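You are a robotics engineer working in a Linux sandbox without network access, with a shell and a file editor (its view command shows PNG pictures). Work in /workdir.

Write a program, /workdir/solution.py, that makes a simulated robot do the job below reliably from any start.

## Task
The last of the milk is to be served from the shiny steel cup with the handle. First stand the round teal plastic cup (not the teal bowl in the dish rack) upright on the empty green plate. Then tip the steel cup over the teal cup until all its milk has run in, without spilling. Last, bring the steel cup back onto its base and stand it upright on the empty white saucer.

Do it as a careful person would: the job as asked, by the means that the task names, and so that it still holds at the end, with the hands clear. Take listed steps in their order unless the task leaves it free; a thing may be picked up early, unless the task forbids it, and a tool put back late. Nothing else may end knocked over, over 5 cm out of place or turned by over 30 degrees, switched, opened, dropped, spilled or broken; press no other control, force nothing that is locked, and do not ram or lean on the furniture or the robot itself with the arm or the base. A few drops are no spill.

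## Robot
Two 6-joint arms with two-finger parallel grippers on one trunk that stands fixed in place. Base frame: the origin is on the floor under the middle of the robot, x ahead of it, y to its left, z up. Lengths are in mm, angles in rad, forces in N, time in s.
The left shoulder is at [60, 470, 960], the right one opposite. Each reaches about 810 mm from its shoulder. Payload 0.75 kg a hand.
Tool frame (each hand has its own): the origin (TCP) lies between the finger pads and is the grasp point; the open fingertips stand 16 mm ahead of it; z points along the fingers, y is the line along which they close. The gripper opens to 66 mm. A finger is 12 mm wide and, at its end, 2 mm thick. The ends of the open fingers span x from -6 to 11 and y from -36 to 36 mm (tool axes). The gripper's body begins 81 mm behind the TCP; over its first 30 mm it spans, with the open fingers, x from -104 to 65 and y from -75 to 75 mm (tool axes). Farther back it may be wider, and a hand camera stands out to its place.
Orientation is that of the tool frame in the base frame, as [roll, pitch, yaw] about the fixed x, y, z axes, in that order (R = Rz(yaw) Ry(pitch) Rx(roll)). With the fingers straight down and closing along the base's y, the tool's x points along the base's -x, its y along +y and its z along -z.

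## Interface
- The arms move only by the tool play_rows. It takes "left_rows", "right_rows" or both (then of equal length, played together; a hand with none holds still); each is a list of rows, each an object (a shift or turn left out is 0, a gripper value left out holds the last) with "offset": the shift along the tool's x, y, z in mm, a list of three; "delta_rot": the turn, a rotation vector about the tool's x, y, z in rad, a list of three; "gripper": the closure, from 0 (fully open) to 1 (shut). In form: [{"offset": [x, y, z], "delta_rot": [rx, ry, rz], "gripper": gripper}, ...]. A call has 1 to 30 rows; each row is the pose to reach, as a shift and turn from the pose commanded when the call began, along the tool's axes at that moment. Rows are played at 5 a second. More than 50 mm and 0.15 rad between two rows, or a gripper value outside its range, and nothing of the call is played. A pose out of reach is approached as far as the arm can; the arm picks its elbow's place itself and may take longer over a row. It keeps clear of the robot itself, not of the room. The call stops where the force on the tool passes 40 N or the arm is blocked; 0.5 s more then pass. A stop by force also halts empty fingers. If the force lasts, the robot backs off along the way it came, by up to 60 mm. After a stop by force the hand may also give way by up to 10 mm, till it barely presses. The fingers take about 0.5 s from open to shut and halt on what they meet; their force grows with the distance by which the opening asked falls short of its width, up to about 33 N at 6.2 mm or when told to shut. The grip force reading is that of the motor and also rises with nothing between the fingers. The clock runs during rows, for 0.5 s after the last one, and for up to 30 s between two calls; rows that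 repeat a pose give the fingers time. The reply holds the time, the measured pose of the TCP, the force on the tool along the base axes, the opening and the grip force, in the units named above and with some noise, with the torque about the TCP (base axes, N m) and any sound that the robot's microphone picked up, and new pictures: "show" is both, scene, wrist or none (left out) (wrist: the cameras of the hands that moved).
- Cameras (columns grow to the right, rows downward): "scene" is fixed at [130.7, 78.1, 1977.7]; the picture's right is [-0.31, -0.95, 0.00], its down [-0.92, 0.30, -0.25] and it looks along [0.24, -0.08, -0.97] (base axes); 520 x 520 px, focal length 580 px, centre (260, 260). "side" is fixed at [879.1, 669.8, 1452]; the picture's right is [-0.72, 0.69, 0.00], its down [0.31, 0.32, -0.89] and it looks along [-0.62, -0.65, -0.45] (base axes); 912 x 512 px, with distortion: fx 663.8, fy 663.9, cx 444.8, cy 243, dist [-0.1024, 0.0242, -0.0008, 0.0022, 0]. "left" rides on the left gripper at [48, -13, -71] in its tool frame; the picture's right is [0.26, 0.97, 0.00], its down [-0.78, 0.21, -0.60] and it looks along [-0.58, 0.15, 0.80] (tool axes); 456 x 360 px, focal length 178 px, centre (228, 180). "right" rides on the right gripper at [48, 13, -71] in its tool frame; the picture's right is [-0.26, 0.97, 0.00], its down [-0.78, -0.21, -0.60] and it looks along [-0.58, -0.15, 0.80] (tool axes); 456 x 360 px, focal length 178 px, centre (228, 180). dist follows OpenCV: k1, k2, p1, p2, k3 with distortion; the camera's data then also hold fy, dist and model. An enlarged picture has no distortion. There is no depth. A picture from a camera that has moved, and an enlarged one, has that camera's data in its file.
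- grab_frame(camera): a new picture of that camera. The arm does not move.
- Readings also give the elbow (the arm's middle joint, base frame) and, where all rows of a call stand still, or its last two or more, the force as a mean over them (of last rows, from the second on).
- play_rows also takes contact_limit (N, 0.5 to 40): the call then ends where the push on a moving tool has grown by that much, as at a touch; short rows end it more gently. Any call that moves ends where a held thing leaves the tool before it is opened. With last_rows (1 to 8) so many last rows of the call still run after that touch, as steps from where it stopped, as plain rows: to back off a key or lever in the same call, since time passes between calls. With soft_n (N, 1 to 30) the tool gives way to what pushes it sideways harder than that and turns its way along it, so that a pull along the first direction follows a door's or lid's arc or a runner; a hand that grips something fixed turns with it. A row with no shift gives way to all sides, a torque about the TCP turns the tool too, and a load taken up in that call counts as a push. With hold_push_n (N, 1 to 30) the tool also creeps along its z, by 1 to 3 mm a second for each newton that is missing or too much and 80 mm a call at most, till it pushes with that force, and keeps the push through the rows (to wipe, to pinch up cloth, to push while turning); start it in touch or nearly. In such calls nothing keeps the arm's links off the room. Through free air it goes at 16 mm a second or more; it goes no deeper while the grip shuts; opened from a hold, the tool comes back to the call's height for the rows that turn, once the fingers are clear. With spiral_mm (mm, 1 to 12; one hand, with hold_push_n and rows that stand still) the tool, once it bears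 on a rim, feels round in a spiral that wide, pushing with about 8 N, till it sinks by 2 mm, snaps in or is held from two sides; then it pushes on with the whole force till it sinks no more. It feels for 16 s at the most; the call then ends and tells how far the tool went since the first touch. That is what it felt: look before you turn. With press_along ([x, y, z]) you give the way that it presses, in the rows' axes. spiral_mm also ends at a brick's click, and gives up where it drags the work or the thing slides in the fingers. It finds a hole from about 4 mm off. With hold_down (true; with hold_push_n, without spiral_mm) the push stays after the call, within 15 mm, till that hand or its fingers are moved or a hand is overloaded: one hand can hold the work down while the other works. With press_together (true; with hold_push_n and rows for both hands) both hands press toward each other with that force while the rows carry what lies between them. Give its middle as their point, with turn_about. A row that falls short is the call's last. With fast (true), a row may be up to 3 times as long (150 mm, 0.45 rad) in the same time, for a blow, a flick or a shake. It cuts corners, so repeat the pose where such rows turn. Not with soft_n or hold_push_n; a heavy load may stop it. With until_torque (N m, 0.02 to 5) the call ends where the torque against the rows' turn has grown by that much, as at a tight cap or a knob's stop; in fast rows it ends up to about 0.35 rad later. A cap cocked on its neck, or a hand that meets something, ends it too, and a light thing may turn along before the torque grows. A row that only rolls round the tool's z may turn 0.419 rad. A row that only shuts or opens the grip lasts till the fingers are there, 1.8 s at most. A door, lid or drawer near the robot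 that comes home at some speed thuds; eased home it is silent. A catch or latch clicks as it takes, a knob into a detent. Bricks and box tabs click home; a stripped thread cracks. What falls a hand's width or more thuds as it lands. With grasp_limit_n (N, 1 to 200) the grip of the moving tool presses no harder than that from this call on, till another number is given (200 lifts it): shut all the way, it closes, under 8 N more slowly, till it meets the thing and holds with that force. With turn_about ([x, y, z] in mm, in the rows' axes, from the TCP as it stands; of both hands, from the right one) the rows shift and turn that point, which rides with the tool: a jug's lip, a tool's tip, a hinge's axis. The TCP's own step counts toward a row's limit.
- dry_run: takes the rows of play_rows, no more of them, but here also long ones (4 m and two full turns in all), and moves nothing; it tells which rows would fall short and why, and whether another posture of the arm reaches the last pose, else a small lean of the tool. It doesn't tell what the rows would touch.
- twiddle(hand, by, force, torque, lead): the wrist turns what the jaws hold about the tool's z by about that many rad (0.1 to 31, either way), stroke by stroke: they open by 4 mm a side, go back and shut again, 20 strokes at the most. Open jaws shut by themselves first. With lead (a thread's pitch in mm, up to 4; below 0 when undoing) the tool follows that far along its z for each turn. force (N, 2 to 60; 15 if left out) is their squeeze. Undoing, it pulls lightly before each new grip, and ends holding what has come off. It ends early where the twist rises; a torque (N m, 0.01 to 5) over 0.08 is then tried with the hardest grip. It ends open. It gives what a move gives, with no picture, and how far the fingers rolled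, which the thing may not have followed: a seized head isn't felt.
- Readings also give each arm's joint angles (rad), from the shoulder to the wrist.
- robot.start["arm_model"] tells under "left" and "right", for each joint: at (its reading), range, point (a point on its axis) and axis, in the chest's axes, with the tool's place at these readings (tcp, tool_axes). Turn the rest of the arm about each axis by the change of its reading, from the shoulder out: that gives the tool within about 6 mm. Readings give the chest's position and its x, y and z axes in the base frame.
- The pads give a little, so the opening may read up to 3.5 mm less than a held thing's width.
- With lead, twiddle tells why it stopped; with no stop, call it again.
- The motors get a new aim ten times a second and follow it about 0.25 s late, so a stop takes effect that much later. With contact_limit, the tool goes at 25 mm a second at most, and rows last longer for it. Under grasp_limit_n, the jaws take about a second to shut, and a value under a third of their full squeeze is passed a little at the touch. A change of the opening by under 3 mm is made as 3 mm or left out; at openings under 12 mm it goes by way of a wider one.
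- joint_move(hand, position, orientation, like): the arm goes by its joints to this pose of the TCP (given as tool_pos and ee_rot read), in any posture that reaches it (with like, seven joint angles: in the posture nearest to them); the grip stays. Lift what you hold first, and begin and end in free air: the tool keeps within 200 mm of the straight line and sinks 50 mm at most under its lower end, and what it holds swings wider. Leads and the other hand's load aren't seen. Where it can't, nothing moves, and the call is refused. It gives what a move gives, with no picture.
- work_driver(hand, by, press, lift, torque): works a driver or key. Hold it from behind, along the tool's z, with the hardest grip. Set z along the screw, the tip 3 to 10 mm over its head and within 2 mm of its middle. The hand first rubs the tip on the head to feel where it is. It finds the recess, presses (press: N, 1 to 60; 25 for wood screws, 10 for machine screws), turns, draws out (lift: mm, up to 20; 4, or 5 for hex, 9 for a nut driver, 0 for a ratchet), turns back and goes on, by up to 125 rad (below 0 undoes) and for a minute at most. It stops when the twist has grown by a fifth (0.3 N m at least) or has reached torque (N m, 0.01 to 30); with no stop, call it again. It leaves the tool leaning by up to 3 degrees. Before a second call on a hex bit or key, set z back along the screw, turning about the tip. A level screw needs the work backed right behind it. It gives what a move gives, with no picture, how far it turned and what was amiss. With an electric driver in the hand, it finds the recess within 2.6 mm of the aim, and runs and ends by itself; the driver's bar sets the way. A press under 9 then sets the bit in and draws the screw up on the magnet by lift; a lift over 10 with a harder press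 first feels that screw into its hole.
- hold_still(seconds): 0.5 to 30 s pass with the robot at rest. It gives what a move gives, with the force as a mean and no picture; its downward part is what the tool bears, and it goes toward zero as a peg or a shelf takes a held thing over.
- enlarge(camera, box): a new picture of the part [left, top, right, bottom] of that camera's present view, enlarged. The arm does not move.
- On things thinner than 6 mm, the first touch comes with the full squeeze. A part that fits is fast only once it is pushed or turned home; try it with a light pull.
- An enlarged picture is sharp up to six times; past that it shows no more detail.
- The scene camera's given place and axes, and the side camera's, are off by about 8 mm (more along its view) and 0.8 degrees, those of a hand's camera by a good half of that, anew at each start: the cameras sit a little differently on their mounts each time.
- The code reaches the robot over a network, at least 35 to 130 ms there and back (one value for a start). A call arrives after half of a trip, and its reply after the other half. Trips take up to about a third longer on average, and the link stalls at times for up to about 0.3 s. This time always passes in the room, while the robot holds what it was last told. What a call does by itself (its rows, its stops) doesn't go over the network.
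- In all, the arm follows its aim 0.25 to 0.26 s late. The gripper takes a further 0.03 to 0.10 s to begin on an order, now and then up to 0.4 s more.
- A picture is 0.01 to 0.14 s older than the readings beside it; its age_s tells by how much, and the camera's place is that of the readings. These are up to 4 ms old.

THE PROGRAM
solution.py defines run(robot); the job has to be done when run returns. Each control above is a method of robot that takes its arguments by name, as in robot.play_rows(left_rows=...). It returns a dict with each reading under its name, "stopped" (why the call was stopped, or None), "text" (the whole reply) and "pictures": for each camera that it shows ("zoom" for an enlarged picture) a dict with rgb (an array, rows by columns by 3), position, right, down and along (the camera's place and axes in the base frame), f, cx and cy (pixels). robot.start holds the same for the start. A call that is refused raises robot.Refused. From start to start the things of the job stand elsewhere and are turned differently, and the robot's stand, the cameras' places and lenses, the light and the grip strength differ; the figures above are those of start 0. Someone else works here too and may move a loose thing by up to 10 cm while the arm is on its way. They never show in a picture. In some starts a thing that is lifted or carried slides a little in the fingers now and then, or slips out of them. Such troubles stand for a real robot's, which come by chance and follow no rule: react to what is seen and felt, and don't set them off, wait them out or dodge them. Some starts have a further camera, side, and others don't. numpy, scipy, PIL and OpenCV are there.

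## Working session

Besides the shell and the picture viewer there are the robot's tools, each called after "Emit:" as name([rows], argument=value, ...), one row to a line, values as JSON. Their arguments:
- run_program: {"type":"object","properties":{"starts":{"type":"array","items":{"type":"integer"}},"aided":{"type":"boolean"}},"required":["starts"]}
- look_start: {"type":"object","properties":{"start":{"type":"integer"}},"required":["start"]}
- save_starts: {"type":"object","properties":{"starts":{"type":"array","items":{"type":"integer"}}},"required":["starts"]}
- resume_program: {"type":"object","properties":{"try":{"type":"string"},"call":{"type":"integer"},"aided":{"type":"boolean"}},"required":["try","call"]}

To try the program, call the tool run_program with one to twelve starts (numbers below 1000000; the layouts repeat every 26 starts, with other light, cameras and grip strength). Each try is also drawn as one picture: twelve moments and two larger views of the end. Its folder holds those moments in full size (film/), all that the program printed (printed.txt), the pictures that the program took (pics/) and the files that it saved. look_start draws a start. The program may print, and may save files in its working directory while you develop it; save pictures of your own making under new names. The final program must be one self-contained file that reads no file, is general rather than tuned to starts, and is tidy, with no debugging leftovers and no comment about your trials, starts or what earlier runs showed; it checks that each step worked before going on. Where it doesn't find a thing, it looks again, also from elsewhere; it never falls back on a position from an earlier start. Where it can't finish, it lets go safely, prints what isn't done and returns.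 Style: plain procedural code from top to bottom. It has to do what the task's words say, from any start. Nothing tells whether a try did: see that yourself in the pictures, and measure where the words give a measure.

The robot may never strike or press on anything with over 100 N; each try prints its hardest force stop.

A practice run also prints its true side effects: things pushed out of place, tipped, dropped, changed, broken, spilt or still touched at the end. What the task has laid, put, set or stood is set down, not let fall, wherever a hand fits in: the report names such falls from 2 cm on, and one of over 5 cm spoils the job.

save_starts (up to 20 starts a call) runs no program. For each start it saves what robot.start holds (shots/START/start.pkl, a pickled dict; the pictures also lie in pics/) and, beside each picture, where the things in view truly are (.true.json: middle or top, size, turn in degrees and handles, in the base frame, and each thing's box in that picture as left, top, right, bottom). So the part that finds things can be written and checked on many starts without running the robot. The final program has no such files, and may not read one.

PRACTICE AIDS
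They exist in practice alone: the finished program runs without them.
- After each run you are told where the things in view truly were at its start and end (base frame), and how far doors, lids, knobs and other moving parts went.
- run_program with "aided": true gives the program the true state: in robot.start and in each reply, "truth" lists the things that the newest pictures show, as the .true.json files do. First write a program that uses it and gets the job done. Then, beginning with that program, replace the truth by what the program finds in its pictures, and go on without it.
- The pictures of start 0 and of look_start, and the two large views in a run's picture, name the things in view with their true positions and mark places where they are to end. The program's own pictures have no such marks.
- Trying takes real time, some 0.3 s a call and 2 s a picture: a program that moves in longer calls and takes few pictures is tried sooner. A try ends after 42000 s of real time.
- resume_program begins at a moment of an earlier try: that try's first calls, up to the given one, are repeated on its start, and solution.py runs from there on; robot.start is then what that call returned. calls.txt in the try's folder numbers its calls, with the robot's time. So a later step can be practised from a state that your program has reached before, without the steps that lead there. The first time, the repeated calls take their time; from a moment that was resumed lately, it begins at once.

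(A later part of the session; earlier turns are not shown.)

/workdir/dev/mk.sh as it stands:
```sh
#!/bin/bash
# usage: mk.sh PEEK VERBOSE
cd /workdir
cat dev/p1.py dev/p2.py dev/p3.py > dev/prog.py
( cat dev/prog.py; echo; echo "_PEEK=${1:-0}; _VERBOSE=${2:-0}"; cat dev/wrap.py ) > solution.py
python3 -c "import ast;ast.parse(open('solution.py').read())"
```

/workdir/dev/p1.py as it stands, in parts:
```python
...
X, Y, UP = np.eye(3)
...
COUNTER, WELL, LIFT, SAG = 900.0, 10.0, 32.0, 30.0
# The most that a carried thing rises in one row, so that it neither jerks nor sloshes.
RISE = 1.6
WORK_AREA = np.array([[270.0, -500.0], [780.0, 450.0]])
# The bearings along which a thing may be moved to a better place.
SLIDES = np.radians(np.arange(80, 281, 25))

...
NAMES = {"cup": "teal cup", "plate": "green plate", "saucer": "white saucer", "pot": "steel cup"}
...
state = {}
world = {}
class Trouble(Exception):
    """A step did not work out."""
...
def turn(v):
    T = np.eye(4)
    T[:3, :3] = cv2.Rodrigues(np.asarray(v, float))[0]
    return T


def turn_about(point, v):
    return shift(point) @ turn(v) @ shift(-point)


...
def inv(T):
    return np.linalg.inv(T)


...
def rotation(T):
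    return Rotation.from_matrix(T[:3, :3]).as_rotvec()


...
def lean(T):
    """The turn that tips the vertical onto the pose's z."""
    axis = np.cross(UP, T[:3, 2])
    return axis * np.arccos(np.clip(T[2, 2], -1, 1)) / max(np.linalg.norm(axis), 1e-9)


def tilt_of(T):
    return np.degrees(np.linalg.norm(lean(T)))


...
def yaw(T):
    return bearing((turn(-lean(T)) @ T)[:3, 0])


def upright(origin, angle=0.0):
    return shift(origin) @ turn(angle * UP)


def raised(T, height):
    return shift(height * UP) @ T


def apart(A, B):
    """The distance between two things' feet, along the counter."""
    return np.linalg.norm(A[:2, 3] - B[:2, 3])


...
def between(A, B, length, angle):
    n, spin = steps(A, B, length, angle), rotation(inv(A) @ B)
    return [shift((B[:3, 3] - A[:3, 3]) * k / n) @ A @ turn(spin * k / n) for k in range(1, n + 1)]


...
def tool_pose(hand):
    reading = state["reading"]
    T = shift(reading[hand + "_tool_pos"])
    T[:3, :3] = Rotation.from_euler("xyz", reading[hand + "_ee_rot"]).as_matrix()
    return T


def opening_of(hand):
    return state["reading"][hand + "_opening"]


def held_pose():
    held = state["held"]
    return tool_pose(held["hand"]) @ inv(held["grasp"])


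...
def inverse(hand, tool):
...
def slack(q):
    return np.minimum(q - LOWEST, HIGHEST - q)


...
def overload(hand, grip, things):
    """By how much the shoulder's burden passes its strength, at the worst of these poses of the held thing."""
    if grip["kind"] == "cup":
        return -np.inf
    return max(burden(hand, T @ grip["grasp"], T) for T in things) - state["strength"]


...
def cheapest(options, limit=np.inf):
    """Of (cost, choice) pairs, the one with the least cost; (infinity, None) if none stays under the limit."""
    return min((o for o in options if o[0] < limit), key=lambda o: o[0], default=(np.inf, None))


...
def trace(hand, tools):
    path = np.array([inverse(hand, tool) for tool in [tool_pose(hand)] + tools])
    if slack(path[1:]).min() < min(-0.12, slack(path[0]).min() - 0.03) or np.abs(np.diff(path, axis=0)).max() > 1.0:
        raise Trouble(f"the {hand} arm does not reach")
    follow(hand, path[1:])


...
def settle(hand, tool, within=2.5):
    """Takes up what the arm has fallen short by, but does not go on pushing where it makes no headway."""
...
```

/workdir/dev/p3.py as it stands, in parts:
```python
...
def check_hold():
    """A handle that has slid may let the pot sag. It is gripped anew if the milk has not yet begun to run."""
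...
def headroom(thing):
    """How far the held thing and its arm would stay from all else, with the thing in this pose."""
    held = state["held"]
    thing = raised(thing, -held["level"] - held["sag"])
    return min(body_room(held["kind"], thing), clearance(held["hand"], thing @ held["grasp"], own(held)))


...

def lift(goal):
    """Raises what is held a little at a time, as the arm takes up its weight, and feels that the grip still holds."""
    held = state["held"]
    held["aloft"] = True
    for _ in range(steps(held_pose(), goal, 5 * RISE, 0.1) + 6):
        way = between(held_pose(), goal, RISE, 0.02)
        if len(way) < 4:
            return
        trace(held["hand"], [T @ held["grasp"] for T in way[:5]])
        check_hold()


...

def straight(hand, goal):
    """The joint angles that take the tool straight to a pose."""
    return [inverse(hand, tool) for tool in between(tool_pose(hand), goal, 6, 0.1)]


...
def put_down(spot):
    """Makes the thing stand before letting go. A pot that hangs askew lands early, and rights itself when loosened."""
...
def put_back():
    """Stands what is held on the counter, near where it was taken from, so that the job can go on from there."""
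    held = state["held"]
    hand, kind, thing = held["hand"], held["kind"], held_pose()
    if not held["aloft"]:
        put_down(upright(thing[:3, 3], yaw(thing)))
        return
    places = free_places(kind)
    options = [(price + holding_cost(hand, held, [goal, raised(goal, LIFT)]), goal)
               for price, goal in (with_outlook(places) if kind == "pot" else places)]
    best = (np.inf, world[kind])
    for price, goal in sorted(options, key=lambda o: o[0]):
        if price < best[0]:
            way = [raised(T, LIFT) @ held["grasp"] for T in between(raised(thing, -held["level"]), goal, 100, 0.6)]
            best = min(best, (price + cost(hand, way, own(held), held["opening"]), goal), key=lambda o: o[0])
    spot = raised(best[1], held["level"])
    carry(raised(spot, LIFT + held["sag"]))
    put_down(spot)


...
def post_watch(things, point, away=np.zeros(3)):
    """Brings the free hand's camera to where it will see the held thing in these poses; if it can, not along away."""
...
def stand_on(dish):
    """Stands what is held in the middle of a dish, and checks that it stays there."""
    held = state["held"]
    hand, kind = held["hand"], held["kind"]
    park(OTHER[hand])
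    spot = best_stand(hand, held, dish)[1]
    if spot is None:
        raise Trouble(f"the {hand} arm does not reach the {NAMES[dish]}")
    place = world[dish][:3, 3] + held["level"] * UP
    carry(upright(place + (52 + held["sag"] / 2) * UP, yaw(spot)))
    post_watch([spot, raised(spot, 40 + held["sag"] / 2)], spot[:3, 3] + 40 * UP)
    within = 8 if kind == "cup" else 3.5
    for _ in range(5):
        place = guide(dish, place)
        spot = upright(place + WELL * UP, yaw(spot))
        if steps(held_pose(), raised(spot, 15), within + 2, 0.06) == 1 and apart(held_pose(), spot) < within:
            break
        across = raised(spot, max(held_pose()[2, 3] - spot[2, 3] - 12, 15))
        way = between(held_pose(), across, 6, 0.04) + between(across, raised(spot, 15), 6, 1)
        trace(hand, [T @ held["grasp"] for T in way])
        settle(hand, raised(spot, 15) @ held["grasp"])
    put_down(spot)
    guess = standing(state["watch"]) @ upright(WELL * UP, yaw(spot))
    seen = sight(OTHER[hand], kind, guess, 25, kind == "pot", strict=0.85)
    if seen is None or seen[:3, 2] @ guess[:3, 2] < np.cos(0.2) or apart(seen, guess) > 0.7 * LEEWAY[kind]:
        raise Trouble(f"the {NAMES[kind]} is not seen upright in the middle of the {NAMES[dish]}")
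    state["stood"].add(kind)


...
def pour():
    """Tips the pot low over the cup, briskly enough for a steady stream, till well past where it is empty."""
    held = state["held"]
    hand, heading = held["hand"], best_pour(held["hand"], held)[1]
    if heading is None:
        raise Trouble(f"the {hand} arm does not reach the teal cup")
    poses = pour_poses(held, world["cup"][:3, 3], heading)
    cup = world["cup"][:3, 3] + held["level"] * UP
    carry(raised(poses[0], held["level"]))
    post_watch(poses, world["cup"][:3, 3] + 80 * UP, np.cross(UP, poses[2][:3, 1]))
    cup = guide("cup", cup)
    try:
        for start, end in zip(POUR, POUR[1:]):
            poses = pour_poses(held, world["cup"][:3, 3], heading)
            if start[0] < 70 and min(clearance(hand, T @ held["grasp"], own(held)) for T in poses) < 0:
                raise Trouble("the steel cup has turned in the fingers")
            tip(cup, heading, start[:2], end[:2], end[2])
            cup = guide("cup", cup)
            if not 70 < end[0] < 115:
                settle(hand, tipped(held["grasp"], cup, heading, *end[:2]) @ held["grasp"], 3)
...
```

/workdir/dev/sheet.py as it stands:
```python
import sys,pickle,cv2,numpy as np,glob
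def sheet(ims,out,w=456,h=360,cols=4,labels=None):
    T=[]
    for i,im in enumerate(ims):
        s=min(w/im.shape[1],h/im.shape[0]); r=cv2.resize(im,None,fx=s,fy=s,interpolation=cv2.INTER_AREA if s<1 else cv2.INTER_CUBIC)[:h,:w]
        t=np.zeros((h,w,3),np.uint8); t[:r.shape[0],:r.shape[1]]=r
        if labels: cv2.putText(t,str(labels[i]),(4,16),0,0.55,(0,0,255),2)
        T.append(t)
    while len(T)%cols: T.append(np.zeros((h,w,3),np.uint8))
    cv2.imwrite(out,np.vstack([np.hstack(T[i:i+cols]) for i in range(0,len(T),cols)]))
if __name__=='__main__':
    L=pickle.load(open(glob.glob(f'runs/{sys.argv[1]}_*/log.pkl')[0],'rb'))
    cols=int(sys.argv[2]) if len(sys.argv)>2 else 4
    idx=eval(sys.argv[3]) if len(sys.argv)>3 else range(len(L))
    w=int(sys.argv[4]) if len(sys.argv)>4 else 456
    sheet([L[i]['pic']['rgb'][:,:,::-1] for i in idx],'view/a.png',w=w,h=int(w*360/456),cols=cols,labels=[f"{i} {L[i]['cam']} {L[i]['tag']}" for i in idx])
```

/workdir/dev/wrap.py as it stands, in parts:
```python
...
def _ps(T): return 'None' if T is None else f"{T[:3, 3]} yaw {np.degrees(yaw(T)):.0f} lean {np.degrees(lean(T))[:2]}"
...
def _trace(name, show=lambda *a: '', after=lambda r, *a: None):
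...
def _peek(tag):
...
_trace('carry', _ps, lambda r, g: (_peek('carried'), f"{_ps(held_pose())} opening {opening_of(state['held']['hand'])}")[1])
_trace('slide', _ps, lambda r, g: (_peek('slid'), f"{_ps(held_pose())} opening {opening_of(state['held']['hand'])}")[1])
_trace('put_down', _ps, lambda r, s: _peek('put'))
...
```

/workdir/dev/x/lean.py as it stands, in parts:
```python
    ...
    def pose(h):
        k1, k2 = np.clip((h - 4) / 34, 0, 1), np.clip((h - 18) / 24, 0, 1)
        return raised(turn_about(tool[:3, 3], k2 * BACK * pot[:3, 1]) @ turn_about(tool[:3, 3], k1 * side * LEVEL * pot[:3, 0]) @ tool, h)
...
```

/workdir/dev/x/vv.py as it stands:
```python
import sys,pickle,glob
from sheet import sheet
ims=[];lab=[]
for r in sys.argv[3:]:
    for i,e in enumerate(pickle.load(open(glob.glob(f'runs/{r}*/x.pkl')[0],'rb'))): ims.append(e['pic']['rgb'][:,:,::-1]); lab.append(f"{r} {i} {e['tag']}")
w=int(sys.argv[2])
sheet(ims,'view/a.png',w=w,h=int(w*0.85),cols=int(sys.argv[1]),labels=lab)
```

```bash
cd /workdir && export OMP_NUM_THREADS=1 PYTHONPATH=$PYTHONPATH:dev && cat runs/075*/out.txt runs/076*/out.txt | cut -c1-250; python3 dev/x/vv.py 5 300 075 076
```

```text
side 1 [498.4 102.9 896.7] 1.1979932793255323
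finger z -0.34109343562325734 0.17503886256422732 q [-50.5  20.7 106.5  98.4  45.5 -42.2] [-53.   28.5 106.  121.8  74.5 -87.4] clear [29, 31, 26, 22, 20, 24, 33, 41]
0 216.8 16 992.5 5.3 22.9
1 218.4 24 993.9 5.3 23.5
2 220.0 32 1000.3 5.3 23.1
n2 t 220.0 [ 503.1  153.7 1000.3] o 5.3 g 23.1 ([509.0, 117.0, 982.0], [915.0, 1048.0], -92.0, 23)
3 221.7 40 1013.1 5.3 23.1
4 223.2 48 1012.0 5.3 23.3
n4 t 223.2 [ 503.2  152.8 1012. ] o 5.3 g 23.3 ([511.0, 112.0, 1001.0], [926.0, 1077.0], -91.0, 33)
5 224.8 56 1021.3 5.3 22.8
6 226.4 64 1033.5 5.3 23.3
n6 t 226.4 [ 503.   152.4 1033.5] o 5.3 g 23.3 ([510.0, 112.0, 1023.0], [948.0, 1098.0], -92.0, 33)
7 228.1 72 1040.6 5.3 23.2
8 229.6 80 1050.5 5.3 23.1
n8 t 229.6 [ 502.6  155.  1050.5] o 5.3 g 23.1 ([510.0, 115.0, 1039.0], [964.0, 1114.0], -91.0, 33)
9 231.2 88 1056.3 5.3 22.9
10 232.9 96 1067.7 5.3 22.7
11 234.5 104 1071.3 5.3 23.4
n11 t 234.5 [ 502.2  154.5 1071.3] o 5.3 g 23.4 ([509.0, 115.0, 1060.0], [985.0, 1135.0], -91.0, 32)
12 236.1 112 1081.7 5.3 23.4
13 237.7 120 1089.0 5.3 22.9
14 239.2 128 1098.0 5.3 23.3
15 240.8 136 1105.4 5.3 22.8
16 242.4 144 1114.2 5.3 23.2
n16 t 242.4 [ 502.6  153.1 1114.2] o 5.3 g 23.2 ([510.0, 114.0, 1102.0], [1027.0, 1177.0], -91.0, 32)
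own t 242.4 [ 502.6  153.1 1114.2] o 5.3 g 23.2 F [  0.   -2.5 -14.2] ([510.0, 114.0, 1102.0], [1027.0, 1177.0], -91.0, 32)
upright t 246.9 [ 501.9  155.  1112. ] o 5.3 g 22.7 ([493.0, 128.0, 1082.0], [1031.0, 1133.0], -91.0, 12)
side -1 [467.9  83.3 900.8] 1.0614091266602543
finger z -0.3236467108450011 0.19032007027205072 q [ 57.3  36.1  79.6 -98.3  27.6  30.4] [  59.8   42.1   79.6 -133.6   55.8   88.3] clear [30, 31, 27, 23, 22, 26, 35, 43]
0 191.5 14 999.0 4.7 32.7
1 193.1 22 993.6 4.7 32.8
2 194.7 30 1002.8 4.7 33.0
n2 t 194.7 [ 495.    35.9 1002.8] o 4.7 g 33.0 ([479.0, 79.0, 981.0], [913.0, 1050.0], 109.0, 25)
3 196.5 38 1010.7 4.7 32.6
4 198.1 46 1014.1 4.7 32.7
n4 t 198.1 [ 494.4   37.9 1014.1] o 4.7 g 32.7 ([476.0, 85.0, 1002.0], [925.0, 1078.0], 110.0, 35)
5 199.8 54 1021.5 4.7 33.0
6 201.6 62 1034.6 4.7 33.1
n6 t 201.6 [ 493.3   36.5 1034.6] o 4.7 g 33.1 ([475.0, 84.0, 1023.0], [946.0, 1100.0], 110.0, 36)
7 203.2 70 1041.8 4.7 32.9
8 204.8 78 1052.2 4.7 33.1
n8 t 204.8 [ 494.2   36.9 1052.2] o 4.7 g 33.1 ([476.0, 84.0, 1040.0], [963.0, 1117.0], 110.0, 36)
9 206.5 86 1060.8 4.7 32.7
10 208.1 94 1063.9 4.7 33.2
11 209.7 102 1075.9 22.0 4.1
n11 t 209.7 [ 493.3   36.9 1075.9] o 22.0 g 4.1 ([473.0, 81.0, 1046.0], [998.0, 1095.0], 101.0, 5)
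12 211.5 110 1081.5 15.8 32.9
n12 t 211.5 [ 493.    37.  1081.5] o 15.8 g 32.9 ([474.0, 82.0, 1052.0], [1001.0, 1103.0], 101.0, 8)
13 213.2 118 1091.3 15.8 33.0
14 214.8 126 1099.0 15.8 32.8
15 216.4 134 1107.0 15.8 33.4
16 218.0 142 1113.9 15.8 32.9
n16 t 218.0 [ 494.    37.4 1113.9] o 15.8 g 32.9 ([475.0, 83.0, 1084.0], [1033.0, 1135.0], 101.0, 8)
own t 218.0 [ 494.    37.4 1113.9] o 15.8 g 32.9 F [  0.5   1.7 -14.4] ([475.0, 82.0, 1084.0], [1033.0, 1136.0], 101.0, 8)
upright t 222.4 [ 493.4   34.  1123.6] o 5.0 g 33.1 ([480.0, 66.0, 1093.0], [1042.0, 1143.0], 99.0, 7)
```

View /workdir/view/a.png

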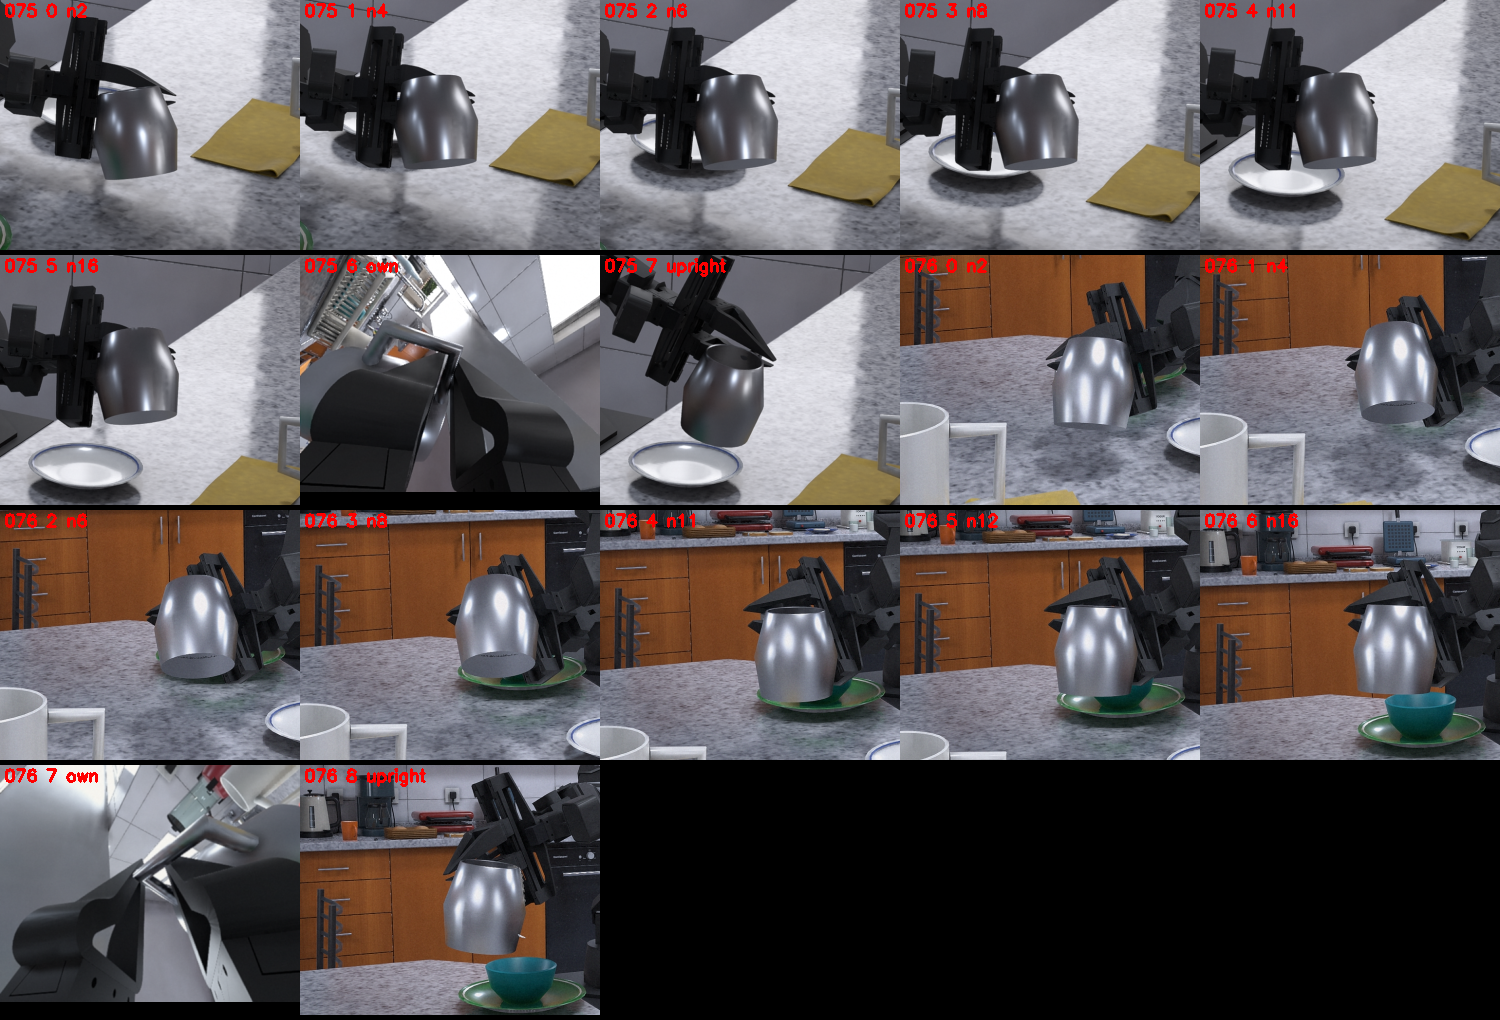

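```bash
cd /workdir && python3 - <<'E'
s=open('dev/p1.py').read()
s=s.replace('''RISE = 1.6
''','''RISE = 1.6
# To cradle the pot: how far the fingers are pitched up and the pot is leaned back, and the share of that in one row.
CRADLE, CRADLE_RATE = (0.45, 0.5), 0.06
''')
open('dev/p1.py','w').write(s)
s=open('dev/p3.py').read()
old=s[s.index('def lift(goal):'):s.index('def straight(hand, goal):')]
new='''def leaned_back(T, share):
    held = state["held"]
    return T @ turn_about(held["grasp"][:3, 3], share * np.array([-held["side"] * CRADLE[0], CRADLE[1], 0]))


def cradle_limit(T):
    """The share of the full cradle that the joints, the shoulder's strength and the room all round allow in a pose."""
    held = state["held"]
    if not held["side"] or T[2, 3] < COUNTER + held["level"] + 5:
        return 0.0
    least_room, most_load = min(headroom(T), 18), max(overload(held["hand"], held, [T]), -3)
    for share in np.arange(0, 1, 0.125):
        more = leaned_back(T, share + 0.125)
        spare = slack(inverse(held["hand"], more @ held["grasp"])).min()
        if spare < 0.03 or headroom(more) < least_room or overload(held["hand"], held, [more]) > most_load:
            return share
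    return 1.0


def cradle(way):
    """Leans a pot back along its way, on fingers that point a little up. If they slip, its weight keeps it seated."""
    now = tilt_of(held_pose()) / np.degrees(np.hypot(*CRADLE)) * abs(state["held"]["side"])
    ramp = CRADLE_RATE * np.arange(1, len(way) + 1)
    shares = np.min([cradle_limit(T) for T in way] + np.abs(ramp[:, None] - ramp), axis=1)
    return [leaned_back(T, share) for T, share in zip(way, np.clip(shares, now - ramp, now + ramp))]


def lift(way):
    """Raises what is held a little at a time, as the arm takes up its weight, and feels that the grip still holds."""
    held = state["held"]
    hand, tools = held["hand"], [T @ held["grasp"] for T in way]
    held["aloft"] = True
    for _ in range(len(tools) // 5 + 7):
        ahead = [tool for tool in tools if tool[2, 3] > tool_pose(hand)[2, 3] + RISE / 2]
        if len(ahead) < 4:
            return
        trace(hand, ahead[:5])
        check_hold()


def carry(goal):
    """Takes what is held over a pose, as low over the counter as the things on it allow."""
    held, start = state["held"], held_pose()
    hand, grasp, level = held["hand"], held["grasp"], held["level"] + held["sag"]
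    start = turn_about(tool_pose(hand)[:3, 3], -lean(start)) @ start
    options = []
    for height in LIFT + np.array([0, 15, 35, 60, 90]):
        first, last = (raised(T, max(COUNTER + level + height - T[2, 3], 0)) for T in (start, goal))
        pace = np.clip(RISE * apart(first, last) / max(last[2, 3] - first[2, 3], 1), RISE, 14)
        for early in (0.5, 0.8, 0.2):
            midway = upright((first[:3, 3] + last[:3, 3]) / 2, yaw(first)) @ turn(early * rotation(inv(first) @ last))
            way = [first] + between(first, midway, pace, 0.07) + between(midway, last, pace, 0.07)
            joints = np.array([inverse(hand, T @ grasp) for T in way])
            if slack(joints).min() > -0.08 and np.abs(np.diff(joints, axis=0)).max() < 0.6:
                tight = max(22 - min(headroom(T) for T in way[::2]), 0)
                strain = max(overload(hand, held, way[1:] or way), 0) / 3
                options.append((height / 100 + tight + strain + abs(early - 0.5), way))
    way = cheapest(options, 20)[1]
    if way is None:
        raise Trouble(f"there is no clear way for the {NAMES[held['kind']]}")
    rise = between(start, way[0], RISE, 1)
    way = cradle(rise + way[1:])
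    lift(way[:len(rise)])
    for k in range(len(rise), len(way), 16):
        trace(hand, [T @ grasp for T in way[k:k + 16]])
        check_hold()


def arrive(goal):
    """Brings what has been carried over a pose upright, and then down to it."""
    hand, tool = state["held"]["hand"], goal @ state["held"]["grasp"]
    over = raised(tool, max(tool_pose(hand)[2, 3] - tool[2, 3], 0))
    trace(hand, between(tool_pose(hand), over, 8, 0.04) + between(over, tool, 8, 0.05))
    settle(hand, tool, 4)
    check_hold()


'''
s=s.replace(old,new)
s=s.replace('''    carry(raised(spot, LIFT + held["sag"]))
    put_down(spot)''','''    carry(raised(spot, LIFT + held["sag"]))
    arrive(raised(spot, LIFT + held["sag"]))
    put_down(spot)''')
s=s.replace('''    carry(upright(place + (52 + held["sag"] / 2) * UP, yaw(spot)))
    post_watch([spot, raised(spot, 40 + held["sag"] / 2)], spot[:3, 3] + 40 * UP)
''','''    over = upright(place + (52 + held["sag"] / 2) * UP, yaw(spot))
    carry(over)
    post_watch([spot, raised(spot, 40 + held["sag"] / 2)], spot[:3, 3] + 40 * UP)
    arrive(over)
''')
s=s.replace('''    post_watch(poses, world["cup"][:3, 3] + 80 * UP, np.cross(UP, poses[2][:3, 1]))
''','''    post_watch(poses, world["cup"][:3, 3] + 80 * UP, np.cross(UP, poses[2][:3, 1]))
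    arrive(raised(poses[0], held["level"]))
''')
open('dev/p3.py','w').write(s)
w=open('dev/wrap.py').read()
if "'cradle'" not in w:
    w=w.replace("_trace('slide'", "_trace('arrive', _ps, lambda r, g: (_peek('arrived'), f\"{_ps(held_pose())} opening {opening_of(state['held']['hand'])}\")[1])\n_trace('cradle', lambda w: '', lambda r, w: state['held']['side'] and 'CR ' + ' '.join(f\"{T[2, 3] - 900 - state['held']['level']:.0f}:{tilt_of(U) / 3.86:.0f}\" for T, U in list(zip(w, r))[::-1][::4][::-1]))\n_trace('slide'")
    open('dev/wrap.py','w').write(w)
E
export OMP_NUM_THREADS=1 PYTHONPATH=$PYTHONPATH:dev; dev/mk.sh 0 0; cat dev/wraptest.py; cat dev/brief.sh; ls dev
```

```text
# runs solution.py (with wrapper) on the kinematic stand-in
import sys,os,types
from sim import *
src=open('solution.py').read(); M=types.ModuleType('sol'); 
os.makedirs('/tmp/wt',exist_ok=True); s=Sim(int(sys.argv[1])); S[0]=s; os.chdir('/tmp/wt'); exec(compile(src,'solution.py','exec'),M.__dict__)
for n in ('order_for','calibrate','sight','search','still_there','milk_in_cup'):
    if hasattr(prog,n): setattr(M,n,getattr(prog,n) if n!='order_for' else (lambda h,q: M.forward(h,q)))
_t=M.take
def _tt(h,g): s.armed=1; _t(h,g)
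M.take=_tt
M._PEEK=0; s.read['text']=''
M.run(s); t=open('out.txt').read(); print('LOGERR' in t, t[-300:])
#!/bin/bash
# brief.sh RUNPREFIX : one block per start with takes, troubles and the end
cd /workdir
for d in runs/$1*; do
  echo "== $(basename $d): $(tail -1 $d/out.txt | cut -c1-30)"
  grep "take \|PRINT\|!!\|~~\|Traceback" $d/out.txt | sed 's/; the commanded.*//; s/  */ /g; s/PRINT Trying again, because/>>/; s/PRINT Done.*/DONE/; s/ q=\[.*//; s/^\[ *\([0-9]*\)\.[0-9] c\([0-9]*\)\]/c\2/; s/(the readings.*//; s/take //; s/ side=/ /' | cut -c1-110 | tr '\n' '|' | cut -c1-${2:-900}; echo
done
bench.pkl
bench.py
bench_make.py
brief.sh
c1.py
c2.py
c3.py
c4.py
c5.py
c6.py
dbg.py
drops.py
e1.py
e10.py
e2.py
e3.py
e4.py
e40.py
e41.py
e5.py
e6.py
e7.py
e8.py
e80.py
e9.py
ends.py
exp.py
h1.py
h2.py
h3.py
inside.py
kin.py
lay.py
mk.sh
mkpour.py
mot.py
off.py
old
p1.py
p1_c10.py
p1_c11.py
p1_c3.py
p1_c4.py
p1_c5.py
p1_c6.py
p1_c7.py
p1_c8.py
p1_c9.py
p2.py
p2_c10.py
p2_c11.py
p2_c3.py
p2_c4.py
p2_c5.py
p2_c6.py
p2_c7.py
p2_c8.py
p2_c9.py
p3.py
p3_c10.py
p3_c11.py
p3_c3.py
p3_c4.py
p3_c5.py
p3_c6.py
p3_c7.py
p3_c8.py
p3_c9.py
plates.py
pours.py
pp.py
prog.py
prog_c11.py
reach.py
rel.py
sheet.py
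show.py
sides.py
sim.py
slips.py
solution_keep.py
sub.py
t1.py
t10.py
t11.py
t12.py
t128.py
t128b.py
t13.py
t14.py
t15.py
t16.py
t17.py
t18.py
t19.py
t2.py
t20.py
t21.py
t22.py
t23.py
t24.py
t25.py
t26.py
t27.py
t28.py
t3.py
t30.py
t31.py
t32.py
t33.py
t34.py
t35.py
t36.py
t37.py
t38.py
t39.py
t4.py
t40.py
t41.py
t42.py
t43.py
t44.py
t45.py
t4m.py
t5.py
t62.py
t62b.py
takes.pkl
u1.py
u2.py
vis.py
why.sh
wrap.py
wraptest.py
x
```

```bash
cd /workdir && ls dev && wc -l dev/p1.py dev/p2.py dev/p3.py dev/prog_c11.py && cat dev/mk.sh && diff dev/p1_c11.py dev/p1.py; diff dev/p2_c11.py dev/p2.py; diff dev/p3_c11.py dev/p3.py
```

```text
bench.pkl
bench.py
bench_make.py
brief.sh
c1.py
c2.py
c3.py
c4.py
c5.py
c6.py
dbg.py
drops.py
e1.py
e10.py
e2.py
e3.py
e4.py
e40.py
e41.py
e5.py
e6.py
e7.py
e8.py
e80.py
e9.py
ends.py
exp.py
h1.py
h2.py
h3.py
inside.py
kin.py
lay.py
mk.sh
mkpour.py
mot.py
off.py
old
p1.py
p1_c10.py
p1_c11.py
p1_c3.py
p1_c4.py
p1_c5.py
p1_c6.py
p1_c7.py
p1_c8.py
p1_c9.py
p2.py
p2_c10.py
p2_c11.py
p2_c3.py
p2_c4.py
p2_c5.py
p2_c6.py
p2_c7.py
p2_c8.py
p2_c9.py
p3.py
p3_c10.py
p3_c11.py
p3_c3.py
p3_c4.py
p3_c5.py
p3_c6.py
p3_c7.py
p3_c8.py
p3_c9.py
plates.py
pours.py
pp.py
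prog.py
prog_c11.py
reach.py
rel.py
sheet.py
show.py
sides.py
sim.py
slips.py
solution_keep.py
sub.py
t1.py
t10.py
t11.py
t12.py
t128.py
t128b.py
t13.py
t14.py
t15.py
t16.py
t17.py
t18.py
t19.py
t2.py
t20.py
t21.py
t22.py
t23.py
t24.py
t25.py
t26.py
t27.py
t28.py
t3.py
t30.py
t31.py
t32.py
t33.py
t34.py
t35.py
t36.py
t37.py
t38.py
t39.py
t4.py
t40.py
t41.py
t42.py
t43.py
t44.py
t45.py
t4m.py
t5.py
t62.py
t62b.py
takes.pkl
u1.py
u2.py
vis.py
why.sh
wrap.py
wraptest.py
x
   390 dev/p1.py
   427 dev/p2.py
   718 dev/p3.py
  1492 dev/prog_c11.py
  3027 total
#!/bin/bash
# usage: mk.sh PEEK VERBOSE
cd /workdir
cat dev/p1.py dev/p2.py dev/p3.py > dev/prog.py
( cat dev/prog.py; echo; echo "_PEEK=${1:-0}; _VERBOSE=${2:-0}"; cat dev/wrap.py ) > solution.py
python3 -c "import ast;ast.parse(open('solution.py').read())"
34a35,36
> # To cradle the pot: how far the fingers are pitched up and the pot is leaned back, and the share of that in one row.
> CRADLE, CRADLE_RATE = (0.45, 0.5), 0.06
306c306,333
< def lift(goal):
---
> def leaned_back(T, share):
>     held = state["held"]
>     return T @ turn_about(held["grasp"][:3, 3], share * np.array([-held["side"] * CRADLE[0], CRADLE[1], 0]))
> 
> 
> def cradle_limit(T):
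>     """The share of the full cradle that the joints, the shoulder's strength and the room all round allow in a pose."""
>     held = state["held"]
>     if not held["side"] or T[2, 3] < COUNTER + held["level"] + 5:
>         return 0.0
>     least_room, most_load = min(headroom(T), 18), max(overload(held["hand"], held, [T]), -3)
>     for share in np.arange(0, 1, 0.125):
>         more = leaned_back(T, share + 0.125)
>         spare = slack(inverse(held["hand"], more @ held["grasp"])).min()
>         if spare < 0.03 or headroom(more) < least_room or overload(held["hand"], held, [more]) > most_load:
>             return share
>     return 1.0
> 
> 
> def cradle(way):
>     """Leans a pot back along its way, on fingers that point a little up. If they slip, its weight keeps it seated."""
>     now = tilt_of(held_pose()) / np.degrees(np.hypot(*CRADLE)) * abs(state["held"]["side"])
>     ramp = CRADLE_RATE * np.arange(1, len(way) + 1)
>     shares = np.min([cradle_limit(T) for T in way] + np.abs(ramp[:, None] - ramp), axis=1)
>     return [leaned_back(T, share) for T, share in zip(way, np.clip(shares, now - ramp, now + ramp))]
> 
> 
> def lift(way):
308a336
>     hand, tools = held["hand"], [T @ held["grasp"] for T in way]
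310,312c338,340
<     for _ in range(steps(held_pose(), goal, 5 * RISE, 0.1) + 6):
<         way = between(held_pose(), goal, RISE, 0.02)
<         if len(way) < 4:
---
>     for _ in range(len(tools) // 5 + 7):
>         ahead = [tool for tool in tools if tool[2, 3] > tool_pose(hand)[2, 3] + RISE / 2]
>         if len(ahead) < 4:
314c342
<         trace(held["hand"], [T @ held["grasp"] for T in way[:5]])
---
>         trace(hand, ahead[:5])
319c347
<     """Takes what is held to a pose, as low over the counter as the things on it allow."""
---
>     """Takes what is held over a pose, as low over the counter as the things on it allow."""
321a350
>     start = turn_about(tool_pose(hand)[:3, 3], -lean(start)) @ start
325d353
<         first = upright(first[:3, 3], yaw(first))
338,340c366,369
<     lift(way[0])
<     way = way[1:] + between(way[-1], goal, 8, 0.05)
<     for k in range(0, len(way), 16):
---
>     rise = between(start, way[0], RISE, 1)
>     way = cradle(rise + way[1:])
>     lift(way[:len(rise)])
>     for k in range(len(rise), len(way), 16):
343c372,380
<     settle(hand, goal @ grasp, 4)
---
> 
> 
> def arrive(goal):
>     """Brings what has been carried over a pose upright, and then down to it."""
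>     hand, tool = state["held"]["hand"], goal @ state["held"]["grasp"]
>     over = raised(tool, max(tool_pose(hand)[2, 3] - tool[2, 3], 0))
>     trace(hand, between(tool_pose(hand), over, 8, 0.04) + between(over, tool, 8, 0.05))
>     settle(hand, tool, 4)
>     check_hold()
431a469
>     arrive(raised(spot, LIFT + held["sag"]))
509c547,548
<     carry(upright(place + (52 + held["sag"] / 2) * UP, yaw(spot)))
---
>     over = upright(place + (52 + held["sag"] / 2) * UP, yaw(spot))
>     carry(over)
510a550
>     arrive(over)
548a589
>     arrive(raised(poses[0], held["level"]))
```

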